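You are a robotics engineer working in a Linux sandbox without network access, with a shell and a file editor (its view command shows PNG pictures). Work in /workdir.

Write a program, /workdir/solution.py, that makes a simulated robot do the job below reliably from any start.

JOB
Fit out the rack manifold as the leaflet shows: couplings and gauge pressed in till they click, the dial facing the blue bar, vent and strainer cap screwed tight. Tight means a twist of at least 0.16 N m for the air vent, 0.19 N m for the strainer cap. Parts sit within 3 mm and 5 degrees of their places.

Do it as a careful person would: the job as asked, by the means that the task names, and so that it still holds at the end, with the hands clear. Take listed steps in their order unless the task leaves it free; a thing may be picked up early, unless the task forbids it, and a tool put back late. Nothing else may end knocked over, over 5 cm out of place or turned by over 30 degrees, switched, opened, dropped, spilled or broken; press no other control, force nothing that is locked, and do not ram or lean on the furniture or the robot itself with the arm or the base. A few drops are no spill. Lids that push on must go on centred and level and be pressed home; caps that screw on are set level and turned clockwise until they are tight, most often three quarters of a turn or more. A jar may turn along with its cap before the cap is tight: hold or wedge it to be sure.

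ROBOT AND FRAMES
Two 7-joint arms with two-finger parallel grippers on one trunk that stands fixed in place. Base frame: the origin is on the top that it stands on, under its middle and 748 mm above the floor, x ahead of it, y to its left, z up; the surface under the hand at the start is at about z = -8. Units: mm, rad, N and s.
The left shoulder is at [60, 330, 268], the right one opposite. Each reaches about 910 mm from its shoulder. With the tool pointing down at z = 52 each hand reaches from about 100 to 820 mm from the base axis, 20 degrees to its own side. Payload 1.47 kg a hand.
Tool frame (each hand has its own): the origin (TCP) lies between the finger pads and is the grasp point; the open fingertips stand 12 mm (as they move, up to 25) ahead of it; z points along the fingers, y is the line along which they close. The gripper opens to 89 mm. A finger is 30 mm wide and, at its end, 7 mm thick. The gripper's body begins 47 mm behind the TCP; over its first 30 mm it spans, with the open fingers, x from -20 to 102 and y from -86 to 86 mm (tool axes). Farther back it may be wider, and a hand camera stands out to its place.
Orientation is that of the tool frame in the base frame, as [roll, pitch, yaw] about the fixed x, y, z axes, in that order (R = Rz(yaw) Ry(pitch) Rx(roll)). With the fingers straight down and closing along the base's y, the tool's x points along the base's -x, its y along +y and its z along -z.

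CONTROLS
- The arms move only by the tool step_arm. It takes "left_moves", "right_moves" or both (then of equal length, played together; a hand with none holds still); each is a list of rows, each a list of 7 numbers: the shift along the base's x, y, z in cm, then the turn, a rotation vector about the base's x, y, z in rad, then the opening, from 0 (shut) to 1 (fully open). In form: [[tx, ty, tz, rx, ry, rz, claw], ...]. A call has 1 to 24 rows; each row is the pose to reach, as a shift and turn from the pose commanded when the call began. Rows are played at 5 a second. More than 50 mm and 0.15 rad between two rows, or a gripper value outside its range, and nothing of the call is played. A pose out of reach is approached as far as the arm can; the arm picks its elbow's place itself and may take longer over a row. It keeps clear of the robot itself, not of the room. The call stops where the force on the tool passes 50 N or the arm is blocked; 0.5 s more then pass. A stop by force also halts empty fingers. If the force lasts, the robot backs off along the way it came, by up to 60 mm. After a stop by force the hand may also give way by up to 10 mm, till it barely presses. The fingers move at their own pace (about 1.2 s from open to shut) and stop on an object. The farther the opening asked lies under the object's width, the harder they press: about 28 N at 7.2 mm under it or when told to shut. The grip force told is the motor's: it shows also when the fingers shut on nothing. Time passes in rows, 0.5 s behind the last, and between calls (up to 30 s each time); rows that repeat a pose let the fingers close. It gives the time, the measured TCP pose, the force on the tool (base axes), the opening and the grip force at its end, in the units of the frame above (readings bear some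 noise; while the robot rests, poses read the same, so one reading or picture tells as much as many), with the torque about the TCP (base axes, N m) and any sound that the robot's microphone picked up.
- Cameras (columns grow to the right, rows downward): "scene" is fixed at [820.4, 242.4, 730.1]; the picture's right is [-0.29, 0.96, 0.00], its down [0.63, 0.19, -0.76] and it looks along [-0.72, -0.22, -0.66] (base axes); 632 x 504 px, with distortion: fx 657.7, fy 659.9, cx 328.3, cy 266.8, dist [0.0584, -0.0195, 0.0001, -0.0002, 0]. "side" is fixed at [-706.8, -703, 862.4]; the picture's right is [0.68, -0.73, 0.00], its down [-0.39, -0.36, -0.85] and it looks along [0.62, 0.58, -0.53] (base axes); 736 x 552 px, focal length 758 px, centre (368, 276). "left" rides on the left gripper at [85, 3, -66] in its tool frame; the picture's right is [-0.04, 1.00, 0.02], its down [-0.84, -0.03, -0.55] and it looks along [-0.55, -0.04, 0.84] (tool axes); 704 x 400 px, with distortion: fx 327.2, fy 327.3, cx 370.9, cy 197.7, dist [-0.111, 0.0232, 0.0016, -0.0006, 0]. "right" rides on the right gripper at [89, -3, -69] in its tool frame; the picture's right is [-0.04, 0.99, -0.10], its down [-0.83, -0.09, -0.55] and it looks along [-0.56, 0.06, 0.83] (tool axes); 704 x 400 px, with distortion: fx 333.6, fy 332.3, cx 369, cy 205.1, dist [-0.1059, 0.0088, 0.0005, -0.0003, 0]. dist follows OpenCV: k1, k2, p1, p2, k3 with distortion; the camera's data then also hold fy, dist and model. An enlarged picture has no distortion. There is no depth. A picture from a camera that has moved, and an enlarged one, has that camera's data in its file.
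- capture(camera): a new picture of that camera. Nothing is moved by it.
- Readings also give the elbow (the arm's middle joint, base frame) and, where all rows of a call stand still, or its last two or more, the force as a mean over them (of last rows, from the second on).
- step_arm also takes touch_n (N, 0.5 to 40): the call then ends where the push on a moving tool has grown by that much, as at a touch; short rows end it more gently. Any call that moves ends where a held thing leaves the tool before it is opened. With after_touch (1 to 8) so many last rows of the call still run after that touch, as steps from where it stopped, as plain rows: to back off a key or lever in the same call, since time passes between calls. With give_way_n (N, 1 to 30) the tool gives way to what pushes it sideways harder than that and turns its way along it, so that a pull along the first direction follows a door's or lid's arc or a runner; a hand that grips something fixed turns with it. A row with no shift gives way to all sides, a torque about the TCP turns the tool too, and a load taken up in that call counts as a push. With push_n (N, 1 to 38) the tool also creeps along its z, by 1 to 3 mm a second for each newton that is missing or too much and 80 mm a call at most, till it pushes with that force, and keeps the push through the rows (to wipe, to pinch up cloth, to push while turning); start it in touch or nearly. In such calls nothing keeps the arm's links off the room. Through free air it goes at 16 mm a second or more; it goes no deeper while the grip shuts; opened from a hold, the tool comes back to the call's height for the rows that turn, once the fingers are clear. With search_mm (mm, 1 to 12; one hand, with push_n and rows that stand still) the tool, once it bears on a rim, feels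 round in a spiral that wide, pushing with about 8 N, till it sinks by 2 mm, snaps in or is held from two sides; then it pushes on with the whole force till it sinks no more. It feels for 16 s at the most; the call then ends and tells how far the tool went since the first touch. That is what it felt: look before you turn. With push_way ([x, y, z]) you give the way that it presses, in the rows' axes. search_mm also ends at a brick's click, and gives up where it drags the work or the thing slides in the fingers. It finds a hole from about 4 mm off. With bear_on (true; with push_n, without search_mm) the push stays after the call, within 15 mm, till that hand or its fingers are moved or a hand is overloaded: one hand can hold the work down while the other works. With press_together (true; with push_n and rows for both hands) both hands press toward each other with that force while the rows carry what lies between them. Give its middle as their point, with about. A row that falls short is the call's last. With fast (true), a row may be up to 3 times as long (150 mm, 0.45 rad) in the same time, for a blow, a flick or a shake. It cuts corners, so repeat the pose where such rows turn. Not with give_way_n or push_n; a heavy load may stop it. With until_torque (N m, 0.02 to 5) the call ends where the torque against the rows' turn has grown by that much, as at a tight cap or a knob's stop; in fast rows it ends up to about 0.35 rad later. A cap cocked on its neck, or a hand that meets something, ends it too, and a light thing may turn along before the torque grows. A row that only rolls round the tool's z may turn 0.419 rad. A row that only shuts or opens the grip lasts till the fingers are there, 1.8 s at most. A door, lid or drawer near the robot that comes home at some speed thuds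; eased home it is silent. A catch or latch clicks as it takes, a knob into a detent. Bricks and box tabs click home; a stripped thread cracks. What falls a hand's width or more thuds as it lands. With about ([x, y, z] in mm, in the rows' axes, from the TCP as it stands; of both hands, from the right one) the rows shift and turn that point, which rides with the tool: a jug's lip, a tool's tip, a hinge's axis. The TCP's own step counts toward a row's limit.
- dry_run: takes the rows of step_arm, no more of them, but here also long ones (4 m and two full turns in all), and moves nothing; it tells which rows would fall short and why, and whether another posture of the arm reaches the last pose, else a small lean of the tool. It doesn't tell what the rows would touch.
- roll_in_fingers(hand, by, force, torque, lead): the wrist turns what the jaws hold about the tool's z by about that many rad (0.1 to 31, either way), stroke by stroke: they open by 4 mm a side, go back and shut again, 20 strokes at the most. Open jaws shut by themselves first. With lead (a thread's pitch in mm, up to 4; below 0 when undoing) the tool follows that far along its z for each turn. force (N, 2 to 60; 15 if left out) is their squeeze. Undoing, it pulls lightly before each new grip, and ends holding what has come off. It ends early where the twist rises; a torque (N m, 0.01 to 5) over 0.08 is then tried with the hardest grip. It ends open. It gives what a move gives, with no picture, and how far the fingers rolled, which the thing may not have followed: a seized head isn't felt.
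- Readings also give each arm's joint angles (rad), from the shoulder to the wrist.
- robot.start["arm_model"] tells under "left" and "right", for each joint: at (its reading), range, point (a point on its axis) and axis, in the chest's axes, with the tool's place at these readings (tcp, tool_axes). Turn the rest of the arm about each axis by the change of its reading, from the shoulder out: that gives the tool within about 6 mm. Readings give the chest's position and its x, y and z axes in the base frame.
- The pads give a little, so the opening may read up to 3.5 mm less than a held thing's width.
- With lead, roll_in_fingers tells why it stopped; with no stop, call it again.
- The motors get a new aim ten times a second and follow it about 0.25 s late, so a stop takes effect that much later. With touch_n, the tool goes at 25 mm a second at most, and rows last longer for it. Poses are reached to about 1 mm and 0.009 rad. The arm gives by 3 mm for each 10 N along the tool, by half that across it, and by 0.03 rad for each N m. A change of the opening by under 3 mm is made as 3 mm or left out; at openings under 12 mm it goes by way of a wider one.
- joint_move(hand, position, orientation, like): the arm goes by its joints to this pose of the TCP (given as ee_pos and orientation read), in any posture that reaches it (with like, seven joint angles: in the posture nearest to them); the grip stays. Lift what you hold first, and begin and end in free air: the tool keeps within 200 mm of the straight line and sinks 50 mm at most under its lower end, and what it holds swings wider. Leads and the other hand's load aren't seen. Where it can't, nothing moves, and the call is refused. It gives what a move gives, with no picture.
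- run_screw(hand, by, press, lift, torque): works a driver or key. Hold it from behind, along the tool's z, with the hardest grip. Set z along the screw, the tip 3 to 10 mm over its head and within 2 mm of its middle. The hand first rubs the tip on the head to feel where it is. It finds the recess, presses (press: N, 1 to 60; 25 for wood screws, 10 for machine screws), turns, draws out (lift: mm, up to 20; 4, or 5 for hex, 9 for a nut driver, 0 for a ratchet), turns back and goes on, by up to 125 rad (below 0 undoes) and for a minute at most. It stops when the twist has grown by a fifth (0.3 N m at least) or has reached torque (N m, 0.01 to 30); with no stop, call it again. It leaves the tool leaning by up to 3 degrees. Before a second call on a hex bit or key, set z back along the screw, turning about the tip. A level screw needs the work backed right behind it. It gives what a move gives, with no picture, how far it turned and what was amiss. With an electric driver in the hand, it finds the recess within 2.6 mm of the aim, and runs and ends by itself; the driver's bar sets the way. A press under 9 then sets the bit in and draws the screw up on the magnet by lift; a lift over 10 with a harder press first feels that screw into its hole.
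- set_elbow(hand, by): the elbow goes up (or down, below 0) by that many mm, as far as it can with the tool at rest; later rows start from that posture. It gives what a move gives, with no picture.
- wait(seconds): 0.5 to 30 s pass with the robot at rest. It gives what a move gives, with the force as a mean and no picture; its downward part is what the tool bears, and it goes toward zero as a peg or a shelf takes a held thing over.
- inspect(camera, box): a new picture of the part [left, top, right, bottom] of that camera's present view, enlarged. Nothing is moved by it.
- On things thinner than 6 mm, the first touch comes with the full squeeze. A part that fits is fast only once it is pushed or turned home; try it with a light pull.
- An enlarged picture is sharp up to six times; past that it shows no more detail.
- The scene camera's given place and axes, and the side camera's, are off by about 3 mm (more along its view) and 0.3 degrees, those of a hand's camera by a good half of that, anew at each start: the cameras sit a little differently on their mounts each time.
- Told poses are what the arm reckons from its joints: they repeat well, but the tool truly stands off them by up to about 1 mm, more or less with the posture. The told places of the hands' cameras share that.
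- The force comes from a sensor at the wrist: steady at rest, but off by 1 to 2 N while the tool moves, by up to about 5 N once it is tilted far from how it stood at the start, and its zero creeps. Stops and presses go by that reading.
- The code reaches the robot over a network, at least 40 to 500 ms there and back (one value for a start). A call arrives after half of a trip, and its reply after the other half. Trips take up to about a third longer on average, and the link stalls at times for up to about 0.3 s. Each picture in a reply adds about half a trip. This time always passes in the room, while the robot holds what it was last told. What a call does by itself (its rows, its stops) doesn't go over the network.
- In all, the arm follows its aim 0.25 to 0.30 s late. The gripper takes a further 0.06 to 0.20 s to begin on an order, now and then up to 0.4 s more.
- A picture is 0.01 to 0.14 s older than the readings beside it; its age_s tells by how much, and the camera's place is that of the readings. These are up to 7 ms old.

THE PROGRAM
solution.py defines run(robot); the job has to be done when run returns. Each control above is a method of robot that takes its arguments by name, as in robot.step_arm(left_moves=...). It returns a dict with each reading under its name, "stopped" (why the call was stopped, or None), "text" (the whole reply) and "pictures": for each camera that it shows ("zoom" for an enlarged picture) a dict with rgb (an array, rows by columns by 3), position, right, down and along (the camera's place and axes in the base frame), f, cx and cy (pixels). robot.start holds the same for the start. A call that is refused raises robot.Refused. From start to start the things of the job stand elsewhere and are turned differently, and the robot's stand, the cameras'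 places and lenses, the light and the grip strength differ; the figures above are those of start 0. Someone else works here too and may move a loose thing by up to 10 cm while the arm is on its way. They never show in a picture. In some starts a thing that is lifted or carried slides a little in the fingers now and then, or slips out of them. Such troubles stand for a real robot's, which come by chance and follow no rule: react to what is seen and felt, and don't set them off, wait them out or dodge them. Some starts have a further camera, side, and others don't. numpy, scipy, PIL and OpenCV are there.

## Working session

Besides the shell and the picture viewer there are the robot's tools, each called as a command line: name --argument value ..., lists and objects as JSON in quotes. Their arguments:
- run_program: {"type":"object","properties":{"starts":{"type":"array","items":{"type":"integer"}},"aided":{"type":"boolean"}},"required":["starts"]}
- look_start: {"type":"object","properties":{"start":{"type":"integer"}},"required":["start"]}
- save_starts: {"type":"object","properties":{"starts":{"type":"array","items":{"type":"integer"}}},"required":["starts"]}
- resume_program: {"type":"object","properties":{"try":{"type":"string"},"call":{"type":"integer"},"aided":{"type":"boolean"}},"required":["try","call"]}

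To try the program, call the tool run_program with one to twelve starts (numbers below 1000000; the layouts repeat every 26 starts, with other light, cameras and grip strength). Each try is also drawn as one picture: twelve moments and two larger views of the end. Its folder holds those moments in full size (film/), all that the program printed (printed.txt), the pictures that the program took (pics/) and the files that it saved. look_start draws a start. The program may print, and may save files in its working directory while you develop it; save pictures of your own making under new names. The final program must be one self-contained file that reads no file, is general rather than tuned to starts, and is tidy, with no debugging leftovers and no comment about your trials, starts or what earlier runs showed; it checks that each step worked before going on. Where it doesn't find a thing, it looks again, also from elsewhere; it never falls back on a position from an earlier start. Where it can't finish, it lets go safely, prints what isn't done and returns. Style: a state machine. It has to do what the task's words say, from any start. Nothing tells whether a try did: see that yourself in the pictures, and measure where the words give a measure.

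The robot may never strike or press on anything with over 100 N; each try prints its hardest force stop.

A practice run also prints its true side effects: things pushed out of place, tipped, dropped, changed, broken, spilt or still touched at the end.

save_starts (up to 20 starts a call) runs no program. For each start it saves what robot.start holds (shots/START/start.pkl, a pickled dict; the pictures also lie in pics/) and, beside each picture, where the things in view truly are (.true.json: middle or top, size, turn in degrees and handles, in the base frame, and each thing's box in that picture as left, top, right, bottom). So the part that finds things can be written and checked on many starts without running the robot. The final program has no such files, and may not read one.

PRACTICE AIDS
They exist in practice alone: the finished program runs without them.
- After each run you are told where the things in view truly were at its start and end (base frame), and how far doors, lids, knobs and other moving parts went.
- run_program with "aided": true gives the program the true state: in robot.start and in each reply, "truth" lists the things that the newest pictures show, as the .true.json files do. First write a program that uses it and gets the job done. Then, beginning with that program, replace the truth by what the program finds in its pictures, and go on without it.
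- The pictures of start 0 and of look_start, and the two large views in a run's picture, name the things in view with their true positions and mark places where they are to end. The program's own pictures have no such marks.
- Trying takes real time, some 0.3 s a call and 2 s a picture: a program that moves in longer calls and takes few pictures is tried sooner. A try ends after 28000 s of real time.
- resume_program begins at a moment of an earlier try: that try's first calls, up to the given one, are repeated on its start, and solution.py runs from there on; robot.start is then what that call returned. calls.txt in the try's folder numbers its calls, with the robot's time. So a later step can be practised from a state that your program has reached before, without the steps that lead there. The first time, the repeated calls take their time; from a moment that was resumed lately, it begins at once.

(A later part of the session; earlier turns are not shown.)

```bash
cd /workdir && ls -la . src tools exp && wc -l src/* && cat src/00_head.py src/05_dbg.py src/10_geometry.py src/20_arm.py
```

```text
.:
total 6720
drwxr-xr-x 10 agent agent    4096 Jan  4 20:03 .
drwxr-xr-x 22 root  root     4096 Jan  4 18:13 ..
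-rw-r--r--  1 agent agent 6764823 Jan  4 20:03 dbg.pkl
drwxr-xr-x  2 agent agent    4096 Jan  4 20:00 exp
drwxr-xr-x  2 agent agent    4096 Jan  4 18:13 pics
drwxr-xr-x 50 agent agent    4096 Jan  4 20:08 runs
drwxr-xr-x 44 agent agent    4096 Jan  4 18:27 shots
-rw-r--r--  1 agent agent   72391 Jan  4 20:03 solution.py
drwxr-xr-x  2 agent agent    4096 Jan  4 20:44 src
drwxr-xr-x  3 agent agent    4096 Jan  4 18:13 start0
drwxr-xr-x  2 agent agent    4096 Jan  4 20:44 tools
drwxr-xr-x  2 agent agent    4096 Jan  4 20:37 view

exp:
total 84
drwxr-xr-x  2 agent agent 4096 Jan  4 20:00 .
drwxr-xr-x 10 agent agent 4096 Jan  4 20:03 ..
-rw-r--r--  1 agent agent 3250 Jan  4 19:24 b3.py
-rw-r--r--  1 agent agent 3615 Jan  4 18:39 base.py
-rw-r--r--  1 agent agent 2672 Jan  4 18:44 base2.py
-rw-r--r--  1 agent agent 1137 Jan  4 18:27 e1.py
-rw-r--r--  1 agent agent 1508 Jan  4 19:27 e10.py
-rw-r--r--  1 agent agent  865 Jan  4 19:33 e11.py
-rw-r--r--  1 agent agent 1088 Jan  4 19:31 e12.py
-rw-r--r--  1 agent agent  663 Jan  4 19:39 e13.py
-rw-r--r--  1 agent agent  689 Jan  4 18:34 e2.py
-rw-r--r--  1 agent agent 1600 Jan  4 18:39 e3.py
-rw-r--r--  1 agent agent  773 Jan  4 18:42 e4.py
-rw-r--r--  1 agent agent  641 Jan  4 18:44 e5.py
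-rw-r--r--  1 agent agent 1211 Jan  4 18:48 e6.py
-rw-r--r--  1 agent agent 1281 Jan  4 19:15 e7.py
-rw-r--r--  1 agent agent  597 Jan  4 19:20 e8.py
-rw-r--r--  1 agent agent 1735 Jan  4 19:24 e9.py
-rw-r--r--  1 agent agent  107 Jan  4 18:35 mk.sh
-rw-r--r--  1 agent agent  986 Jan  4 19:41 s1.py
-rw-r--r--  1 agent agent  372 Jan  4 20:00 s2.py

src:
total 116
drwxr-xr-x  2 agent agent  4096 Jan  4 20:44 .
drwxr-xr-x 10 agent agent  4096 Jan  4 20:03 ..
-rw-r--r--  1 agent agent   258 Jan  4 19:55 00_head.py
-rw-r--r--  1 agent agent  1968 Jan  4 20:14 05_dbg.py
-rw-r--r--  1 agent agent  5387 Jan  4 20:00 10_geometry.py
-rw-r--r--  1 agent agent  8829 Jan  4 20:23 20_arm.py
-rw-r--r--  1 agent agent  7423 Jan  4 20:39 30_view.py
-rw-r--r--  1 agent agent  7483 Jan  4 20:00 40_rig.py
-rw-r--r--  1 agent agent 10940 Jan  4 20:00 50_plan.py
-rw-r--r--  1 agent agent  8933 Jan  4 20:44 60_manifold.py
-rw-r--r--  1 agent agent 13103 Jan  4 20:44 65_parts.py
-rw-r--r--  1 agent agent  7921 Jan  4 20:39 70_room.py
-rw-r--r--  1 agent agent  8079 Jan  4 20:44 75_grips.py
-rw-r--r--  1 agent agent  5384 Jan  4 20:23 80_survey.py

tools:
total 3160
drwxr-xr-x  2 agent agent   4096 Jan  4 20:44 .
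drwxr-xr-x 10 agent agent   4096 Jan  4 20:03 ..
-rw-r--r--  1 agent agent   2653 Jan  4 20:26 acc.py
-rw-r--r--  1 agent agent    711 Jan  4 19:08 build.py
-rw-r--r--  1 agent agent   2501 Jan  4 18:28 cam.py
-rw-r--r--  1 agent agent   2498 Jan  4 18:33 carve.py
-rw-r--r--  1 agent agent   1650 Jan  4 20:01 det1.py
-rw-r--r--  1 agent agent    942 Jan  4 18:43 fitc.py
-rw-r--r--  1 agent agent    987 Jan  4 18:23 leaf.py
-rw-r--r--  1 agent agent    196 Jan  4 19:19 log.sh
-rw-r--r--  1 agent agent   9098 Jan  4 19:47 manifolds.pkl
-rw-r--r--  1 agent agent   2344 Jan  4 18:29 meas1.py
-rw-r--r--  1 agent agent    108 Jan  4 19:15 mock.py
-rw-r--r--  1 agent agent    850 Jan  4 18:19 mont.py
-rw-r--r--  1 agent agent   2361 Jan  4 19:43 off.py
-rw-r--r--  1 agent agent   1107 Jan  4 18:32 ov.py
-rw-r--r--  1 agent agent   1771 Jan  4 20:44 plan1.py
-rw-r--r--  1 agent agent   1234 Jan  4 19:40 plot.py
-rw-r--r--  1 agent agent   1165 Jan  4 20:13 res.py
-rw-r--r--  1 agent agent 208508 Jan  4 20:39 room_0.pkl
-rw-r--r--  1 agent agent 208508 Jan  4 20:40 room_1.pkl
-rw-r--r--  1 agent agent 208508 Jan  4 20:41 room_10.pkl
-rw-r--r--  1 agent agent 208508 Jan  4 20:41 room_11.pkl
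-rw-r--r--  1 agent agent 208508 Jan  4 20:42 room_12.pkl
-rw-r--r--  1 agent agent 208508 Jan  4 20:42 room_13.pkl
-rw-r--r--  1 agent agent 208508 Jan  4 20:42 room_14.pkl
-rw-r--r--  1 agent agent 208508 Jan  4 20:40 room_2.pkl
-rw-r--r--  1 agent agent 208508 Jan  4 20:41 room_3.pkl
-rw-r--r--  1 agent agent 208508 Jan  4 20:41 room_4.pkl
-rw-r--r--  1 agent agent 208508 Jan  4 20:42 room_5.pkl
-rw-r--r--  1 agent agent 208508 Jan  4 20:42 room_6.pkl
-rw-r--r--  1 agent agent 208508 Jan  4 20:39 room_7.pkl
-rw-r--r--  1 agent agent 208508 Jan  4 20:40 room_8.pkl
-rw-r--r--  1 agent agent 208508 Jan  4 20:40 room_9.pkl
-rw-r--r--  1 agent agent   2748 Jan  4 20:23 rooms.py
-rw-r--r--  1 agent agent   1737 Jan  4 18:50 selfc.py
-rw-r--r--  1 agent agent    554 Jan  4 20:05 sv.py
-rw-r--r--  1 agent agent    319 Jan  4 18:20 truth.py
   10 src/00_head.py
   28 src/05_dbg.py
  155 src/10_geometry.py
  164 src/20_arm.py
  151 src/30_view.py
  159 src/40_rig.py
  210 src/50_plan.py
  163 src/60_manifold.py
  246 src/65_parts.py
  144 src/70_room.py
  160 src/75_grips.py
  106 src/80_survey.py
 1696 total
from dataclasses import dataclass
from functools import cached_property

import cv2
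import numpy as np
from scipy import ndimage
from scipy.optimize import least_squares
from scipy.sparse.csgraph import dijkstra
from scipy.spatial.transform import Rotation

import pickle as _pickle, time as _time
np.set_printoptions(suppress=True, linewidth=200, precision=2)
class DBG:
    views = []; notes = []; t0 = _time.time(); rig = None; n = 0; f = None; truth = {}; off = False
    @classmethod
    def log(c, *a):
        if c.off: return print(*a) if c.off in ('print','all') else None
        if c.f is None: c.f = open('log.txt', 'w')
        print('[%d %.0fs cpu%.0f real%.0f]' % (c.n, c.rig.readings['time'] if c.rig else 0, _time.process_time(), _time.time() - c.t0), *[round(float(x), 2) if isinstance(x, (float, np.floating)) else x for x in a], file=c.f, flush=True)
    @classmethod
    def call(c, rig, control, args, r):
        c.rig = rig; c.n += 1
        if 'truth' in r: c.truth = r['truth']
        if control in ('capture', 'inspect'): return
        h = args.get('hand') or ('left' if 'left_moves' in args else 'right')
        ex = {k: v for k, v in r.items() if not k.startswith(('stopped', 'text', 'time', 'truth', 'pictures', 'chest', 'arm_model', 'left_', 'right_')) and 'joints allow' not in k}
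        op = {k: v for k, v in args.items() if k not in ('hand', 'left_moves', 'right_moves', 'position', 'orientation', 'like')}
        if control == 'dry_run': return c.log('  . dry', ex)
        c.log('  .', control[:5], h[0], op or '', r[h + '_ee_pos'], 'F', r[h + '_force'], 'T', r[h + '_ft_torque'], 'w', r[h + '_width'], r[h + '_gripper_force'], 'q', np.round(r[h + '_joint angles'], 2), (r['stopped'] or '')[:130], ex or '')
    @classmethod
    def view(c, v):
        v.n = c.n; c.views.append(dict(png=cv2.imencode(".png", v.rgb)[1], focal=v.focal, middle=v.middle, distortion=v.distortion, n=c.n, camera=v.camera, pose=v.pose.copy(), told=v.told, balls=v.robot_balls.astype(np.float32), truth=c.truth))
    @classmethod
    def note(c, tag, **k): c.notes.append(dict(tag=tag, n=c.n, **k))
    @classmethod
    def dump(c): _pickle.dump(dict(views=c.views, notes=c.notes), open('dbg.pkl', 'wb'))


# ----------------------------------------------------------------------------
# Geometry
# ----------------------------------------------------------------------------
EX, EY, UP = np.eye(3)


def norm(v):
    return np.linalg.norm(v, axis=-1)


def unit(v):
    v = np.asarray(v, float)
    return v / np.maximum(norm(v), 1e-9)[..., None]


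def level(angle):
    """The level unit vector that has this heading."""
    return np.array([np.cos(angle), np.sin(angle), 0.0])


def heading(v):
    return float(np.arctan2(v[1], v[0]))


def wrap(angle):
    return (angle + np.pi) % (2 * np.pi) - np.pi


def around(count):
    return np.arange(count) * 2 * np.pi / count


def angle_between(a, b):
    return float(np.arccos(np.clip(unit(a) @ unit(b), -1, 1)))


def turn(vector):
    return Rotation.from_rotvec(vector).as_matrix()


def turn_between(start, end):
    """Rotation vector, in base axes, from the axes of one pose to those of another."""
    return Rotation.from_matrix(end[..., :3, :3] @ np.swapaxes(start[..., :3, :3], -1, -2)).as_rotvec()


def axes_from(z, x):
    """Right-handed axes with the given z and with x as near as may be to the given x."""
    z = unit(z)
    y = np.cross(z, x)
    if norm(y) < 1e-6:
        y = np.cross(z, np.roll(z, 1) * [1, -1, 1])
    y = unit(y)
    return np.stack([np.cross(y, z), y, z], 1)


def pose_of(axes, place):
    pose = np.eye(4)
    pose[:3, :3], pose[:3, 3] = axes, place
    return pose


def inverse(pose):
    return pose_of(pose[:3, :3].T, -pose[:3, :3].T @ pose[:3, 3])


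def carry(pose, points):
    return np.asarray(points, float) @ pose[:3, :3].T + pose[:3, 3]


def shifted(pose, shift):
    return pose_of(pose[:3, :3], pose[:3, 3] + shift)


def turned(pose, vector, about=None):
    about = pose[:3, 3] if about is None else about
    axes = turn(vector)
    return pose_of(axes @ pose[:3, :3], about + axes @ (pose[:3, 3] - about))


def corner_distance(side, end):
    return np.hypot(np.maximum(side, 0), np.maximum(end, 0)) + np.minimum(np.maximum(side, end), 0)


def first_hit(enter, leave):
    return np.where((enter < leave) & (enter > 0), enter, np.inf)


class Box:
    def __init__(self, pose, low, high):
        low, high = np.array(low, float), np.array(high, float)
        self.centre, self.axes, self.half = carry(pose, (low + high) / 2), pose[:3, :3], (high - low) / 2
        self.extent = np.abs(self.axes) @ self.half

    def distance(self, points):
        out = np.abs((points - self.centre) @ self.axes) - self.half
        return norm(np.maximum(out, 0)) + np.minimum(out.max(-1), 0)

    def hit(self, eye, rays):
        ways = rays @ self.axes + 1e-9
        middle, half = (self.centre - eye) @ self.axes / ways, self.half / np.abs(ways)
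        return first_hit((middle - half).max(-1), (middle + half).min(-1))


class Drum:
    def __init__(self, start, end, radius):
        start, end = np.array(start, float), np.array(end, float)
        self.centre, self.axis = (start + end) / 2, unit(end - start)
        self.half, self.radius = norm(end - start) / 2, radius
        self.extent = np.abs(self.axis) * self.half + radius * np.sqrt(np.maximum(1 - self.axis ** 2, 0))

    def distance(self, points):
        offset = points - self.centre
        along = offset @ self.axis
        side = np.sqrt(np.maximum((offset ** 2).sum(-1) - along ** 2, 0)) - self.radius
        return corner_distance(side, np.abs(along) - self.half)

    def hit(self, eye, rays):
        offset = self.centre - eye
        along, ways = offset @ self.axis, rays @ self.axis + 1e-9
        across = np.maximum((rays ** 2).sum(-1) - ways ** 2, 1e-9)
        nearest = (rays @ offset - along * ways) / across
        chord = np.sqrt(np.maximum(nearest ** 2 - (offset @ offset - along ** 2 - self.radius ** 2) / across, 0))
        middle, half = along / ways, self.half / np.abs(ways)
        return first_hit(np.maximum(nearest - chord, middle - half), np.minimum(nearest + chord, middle + half))


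class Heap:
    """Whatever stands, up to a height, on the marked cells of a level grid."""

    def __init__(self, marked, corner, pitch, top):
        self.corner, self.pitch, self.top = corner, pitch, top
        self.field = pitch * (ndimage.distance_transform_edt(~marked) - ndimage.distance_transform_edt(marked) - 1)
        self.centre, self.extent = np.zeros(3), np.array([np.inf, np.inf, top])

    def distance(self, points):
        side = sample(self.field, (points - self.corner)[..., 1::-1] / self.pitch)
        return corner_distance(side, points[..., 2] - self.top)


def clearance(solids, centres, radii, enough=40.0):
    """Least gap between each set of balls (one set a row) and the solids, capped at `enough`."""
    points = centres.reshape(-1, 3)
    radius = np.broadcast_to(radii, centres.shape[:-1]).reshape(-1)
    gap = np.full(len(points), enough)
    columns = np.ascontiguousarray(points.T, np.float32)
    reach = (radius + enough).astype(np.float32)
    for solid in solids:
        near = np.flatnonzero(np.abs(columns[1] - solid.centre[1]) < reach + solid.extent[1])
        for k in (0, 2):
            near = near[np.abs(columns[k, near] - solid.centre[k]) < reach[near] + solid.extent[k]]
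        if len(near):
            gap[near] = np.minimum(gap[near], solid.distance(points[near]) - radius[near])
    return gap.reshape(centres.shape[:-1]).min(-1)


# ----------------------------------------------------------------------------
# The robot's body: shape and kinematics
# ----------------------------------------------------------------------------
HANDS = ("left", "right")
FULL_OPENING = 88.7
PAD_HALF_WIDTH = 16.0
JOINT_MARGIN = 0.14
JOINT_STIFFNESS = np.array([1500, 1150, 750, 780, 800, 700, 800.0])  # N m per rad


def other(hand):
    return HANDS[hand == "left"]


def tip_reach(opening):
    """How far the fingertips stand ahead of the TCP at this opening."""
    return float(np.interp(opening, [0, 15, 30, 45, 60, 75, 89], [24.2, 24.8, 24.6, 23.4, 21.0, 17.2, 12.0]))


def finger_balls(opening):
    """Balls (x, y, z, radius; tool frame) that cover both fingers and their links."""
    tip, face = tip_reach(opening), opening / 2
    balls = [(x, face + 3.2, tip - z, 3.3) for x in (-13, -6.5, 0, 6.5, 13) for z in (3.1, 9)]
    balls += [(x, face + 3.2, tip - z, 3.5) for x in (-13, 0, 13) for z in (16, 23, 30, 37)]
    balls += [(x, face + 8.5, tip - z, 4.3) for x in (-4, 4) for z in (12, 20, 28, 36)]
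    balls += [(x, face + 9.5, tip - 46, 8.5) for x in (-7, 7)]
    balls += [(0, face + 26, tip - 61, 11), (0, face + 43 - opening / 8, tip - 69 - opening / 8, 11)]
    balls = np.array(balls)
    return np.vstack([balls, balls * [1, -1, 1, 1]])


def palm_balls(mount):
    """Balls that cover the gripper's body and the camera on its mount (tool frame)."""
    camera = mount[:3, 3] - 15 * mount[:3, 2]
    balls = [(x, y, -61, 15) for x in (-11, 11) for y in (-36, -12, 12, 36)]
    balls += [(0, y, -85, 31) for y in (-24, 0, 24)] + [(0, y, -115, 37) for y in (-16, 16)]
    balls += [(0, 0, -147, 46), (0, 0, -180, 42), (0, 42, -172, 16), (-42, 0, -94, 23), (-42, 0, -116, 23)]
    balls += [(*camera, 21), (*((camera + [37, 0, -125]) / 2), 14)]
    return np.array(balls)


def stand_solids(arms):
    """The post between the arms, and the column under each arm."""
    solids = [Drum([0, 0, -30], [0, 0, 45], 53), Drum([0, 0, 0], [0, 0, 90], 40),
              Box(np.eye(4), [-118, -30, 78], [72, 30, 110]), Drum([0, 0, 100], [-210, 0, 920], 27)]
    for arm in arms:
        foot = arm.shoulder * [1, 1, 0]
        solids += [Drum(foot - 30 * UP, foot + 12 * UP, 64), Drum(foot, arm.shoulder, 50)]
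    return solids


def foot_plates(arms):
    return [Box(pose_of(np.eye(3), arm.shoulder * [1, 1, 0]), [-93, -67, -30], [82, 67, 1]) for arm in arms]


class Arm:
    """Kinematics of one arm, for many postures at a time."""

    def __init__(self, model, chest):
        self.at = np.array(model["at"])
        self.low, self.high = np.array(model["range"]).T
        self.points = carry(chest, model["point"])
        self.axes = unit(model["axis"]) @ chest[:3, :3].T
        tool_axes = Rotation.from_matrix(np.array(model["tool_axes"]).T).as_matrix()
        self.tool = chest @ pose_of(tool_axes, model["tcp"])
        self.cross = np.array([np.cross(axis, np.eye(3)).T for axis in self.axes])
        self.shoulder = self.points[0]
        self.sense = np.sign(self.axes[0, 2])

    def chain(self, joints):
        """Points and axes of the joints, and the tool's pose, for each row of joint angles."""
        count = len(joints)
        sine, versine = np.sin(joints - self.at), 1 - np.cos(joints - self.at)
        axes = np.broadcast_to(np.eye(3), (count, 3, 3))
        place, last = np.broadcast_to(self.points[0], (count, 3)), self.points[0]
        points, directions = np.empty((count, 7, 3)), np.empty((count, 7, 3))
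        for k, cross in enumerate(self.cross):
            place, last = place + axes @ (self.points[k] - last), self.points[k]
            points[:, k], directions[:, k] = place, axes @ self.axes[k]
            axes = axes @ (np.eye(3) + sine[:, k, None, None] * cross + versine[:, k, None, None] * (cross @ cross))
        tool = np.tile(np.eye(4), (count, 1, 1))
        tool[:, :3, :3], tool[:, :3, 3] = axes @ self.tool[:3, :3], place + axes @ (self.tool[:3, 3] - last)
        return points, directions, tool

    def link_balls(self, points, directions):
        """Centres and radii of balls that cover the links from the shoulder to the flange."""
        shoulder, upper, elbow, wrist, flange = (points[:, k] for k in (0, 2, 3, 4, 6))
        at_shoulder, at_elbow, forearm, at_wrist, tool = (self.sense * directions[:, k] for k in (1, 3, 4, 5, 6))
        rise = unit(upper - shoulder)
        balls = [(shoulder + aside * at_shoulder + along * rise, radius) for aside, along, radius in (
            (0, 0, 56), (68, 0, 56), (72, 52, 52), (68, 105, 56), (0, 105, 54), (0, 160, 50), (0, 220, 52))]
        balls += [(elbow + 8 * at_elbow, 56), (elbow - 58 * at_elbow, 56)]
        balls += [(wrist - aside * at_elbow - back * forearm, radius) for aside, back, radius in (
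            (58, 270, 56), (0, 255, 50), (0, 200, 47), (0, 150, 47))]
        balls += [(wrist - aside * at_wrist - back * forearm, radius) for aside, back, radius in (
            (42, 105, 44), (58, 55, 40), (50, 0, 48), (-5, 0, 48))]
        balls += [(flange - 100 * tool, 48), (flange - 55 * tool, 43)]
        return np.stack([centre for centre, _ in balls], 1), np.array([radius for _, radius in balls], float)

    def solve(self, poses, joints, rounds=8):
        """Joint angles that reach the poses by least movement from `joints`, and which of them do."""
        joints = np.array(joints, float)
        open_rows = np.arange(len(joints))
        for count in range(rounds + 1):
            points, directions, tool = self.chain(joints[open_rows])
            goal = poses[open_rows]
            error = np.hstack([(goal[:, :3, 3] - tool[:, :3, 3]) / 300, turn_between(tool, goal)])
            busy = norm(error) > 1.5e-3
            open_rows = open_rows[busy]
            if count == rounds or not len(open_rows):
                break
            sweep = np.cross(directions[busy], tool[busy, None, :3, 3] - points[busy]) / 300
            effect = np.concatenate([sweep, directions[busy]], 2)
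            gram = np.swapaxes(effect, 1, 2) @ effect + 2e-3 * np.eye(6)
            step = (effect @ np.linalg.solve(gram, error[busy, :, None]))[..., 0]
            joints[open_rows] += step / np.maximum(np.abs(step).max(1, keepdims=True) / 0.5, 1)
        reached = np.ones(len(joints), bool)
        reached[open_rows] = False
        return joints, reached

    def postures(self, poses):
        """Postures of several kinds that reach the poses: (index of the pose, joint angles)."""
        offset = poses[:, :3, 3] - 240 * poses[:, :3, 2] - self.shoulder
        kinds = [(swing, roll) for swing in (0, -0.9, 0.9) for roll in (0, -1.7, 1.7)]
        index = np.repeat(np.flatnonzero(norm(offset) < 720), len(kinds))
        if not len(index):
            return index, np.empty((0, 7))
        swing, roll = np.tile(kinds, (len(index) // len(kinds), 1)).T
        span = norm(offset[index])
        seeds = np.zeros((len(index), 7))
        seeds[:, 0] = self.sense * np.arctan2(offset[index, 1], offset[index, 0]) + swing
        seeds[:, 1] = np.interp(span, [150, 400, 650], [-1.0, 0.1, 1.0])
        seeds[:, 2], seeds[:, 4], seeds[:, 5] = -0.8 * swing, roll, 1.2
        seeds[:, 3] = np.interp(span, [150, 400, 650], [2.7, 1.9, 0.8])
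        tool = self.chain(seeds)[2]
        wanted = poses[index, :3, 0]
        seeds[:, 6] = self.sense * np.arctan2((wanted * tool[:, :3, 1]).sum(1), (wanted * tool[:, :3, 0]).sum(1))
        joints, reached = self.solve(poses[index], seeds, 20)
        middle = (self.low + self.high) / 2
        joints = middle + wrap(joints - middle)
        good = reached & (self.room(joints) > JOINT_MARGIN)
        return index[good], joints[good]

    def room(self, joints):
        """How far the joint that is nearest to a limit stays from it."""
        return np.minimum(joints - self.low, self.high - joints).min(-1)

    def strain(self, joints):
        """A cost for postures that are near a limit, near a singular pose or much twisted."""
        near_limit = np.maximum(0.55 - np.minimum(joints - self.low, self.high - joints), 0).sum(-1)
        singular = np.maximum(0.45 - np.abs(joints[..., 5]), 0) + np.maximum(0.9 - joints[..., 3], 0)
        return 3 * near_limit + 3 * singular + 0.25 * joints[..., 2] ** 2 + 0.06 * joints[..., 4] ** 2

    def compliance(self, joints):
        """The shift (mm) and turn (rad) of the tool for each N and N m that acts on it."""
        points, directions, tool = (item[0] for item in self.chain(joints[None]))
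        effect = np.hstack([np.cross(directions, tool[:3, 3] - points) / 1000, directions]).T
        give = effect / JOINT_STIFFNESS @ effect.T
        give[:3] *= 1000
        give[:3, :3] += 0.13 * (np.eye(3) + np.outer(tool[:3, 2], tool[:3, 2]))
        give[3:, 3:] += 0.03 * np.eye(3)
        return give
```

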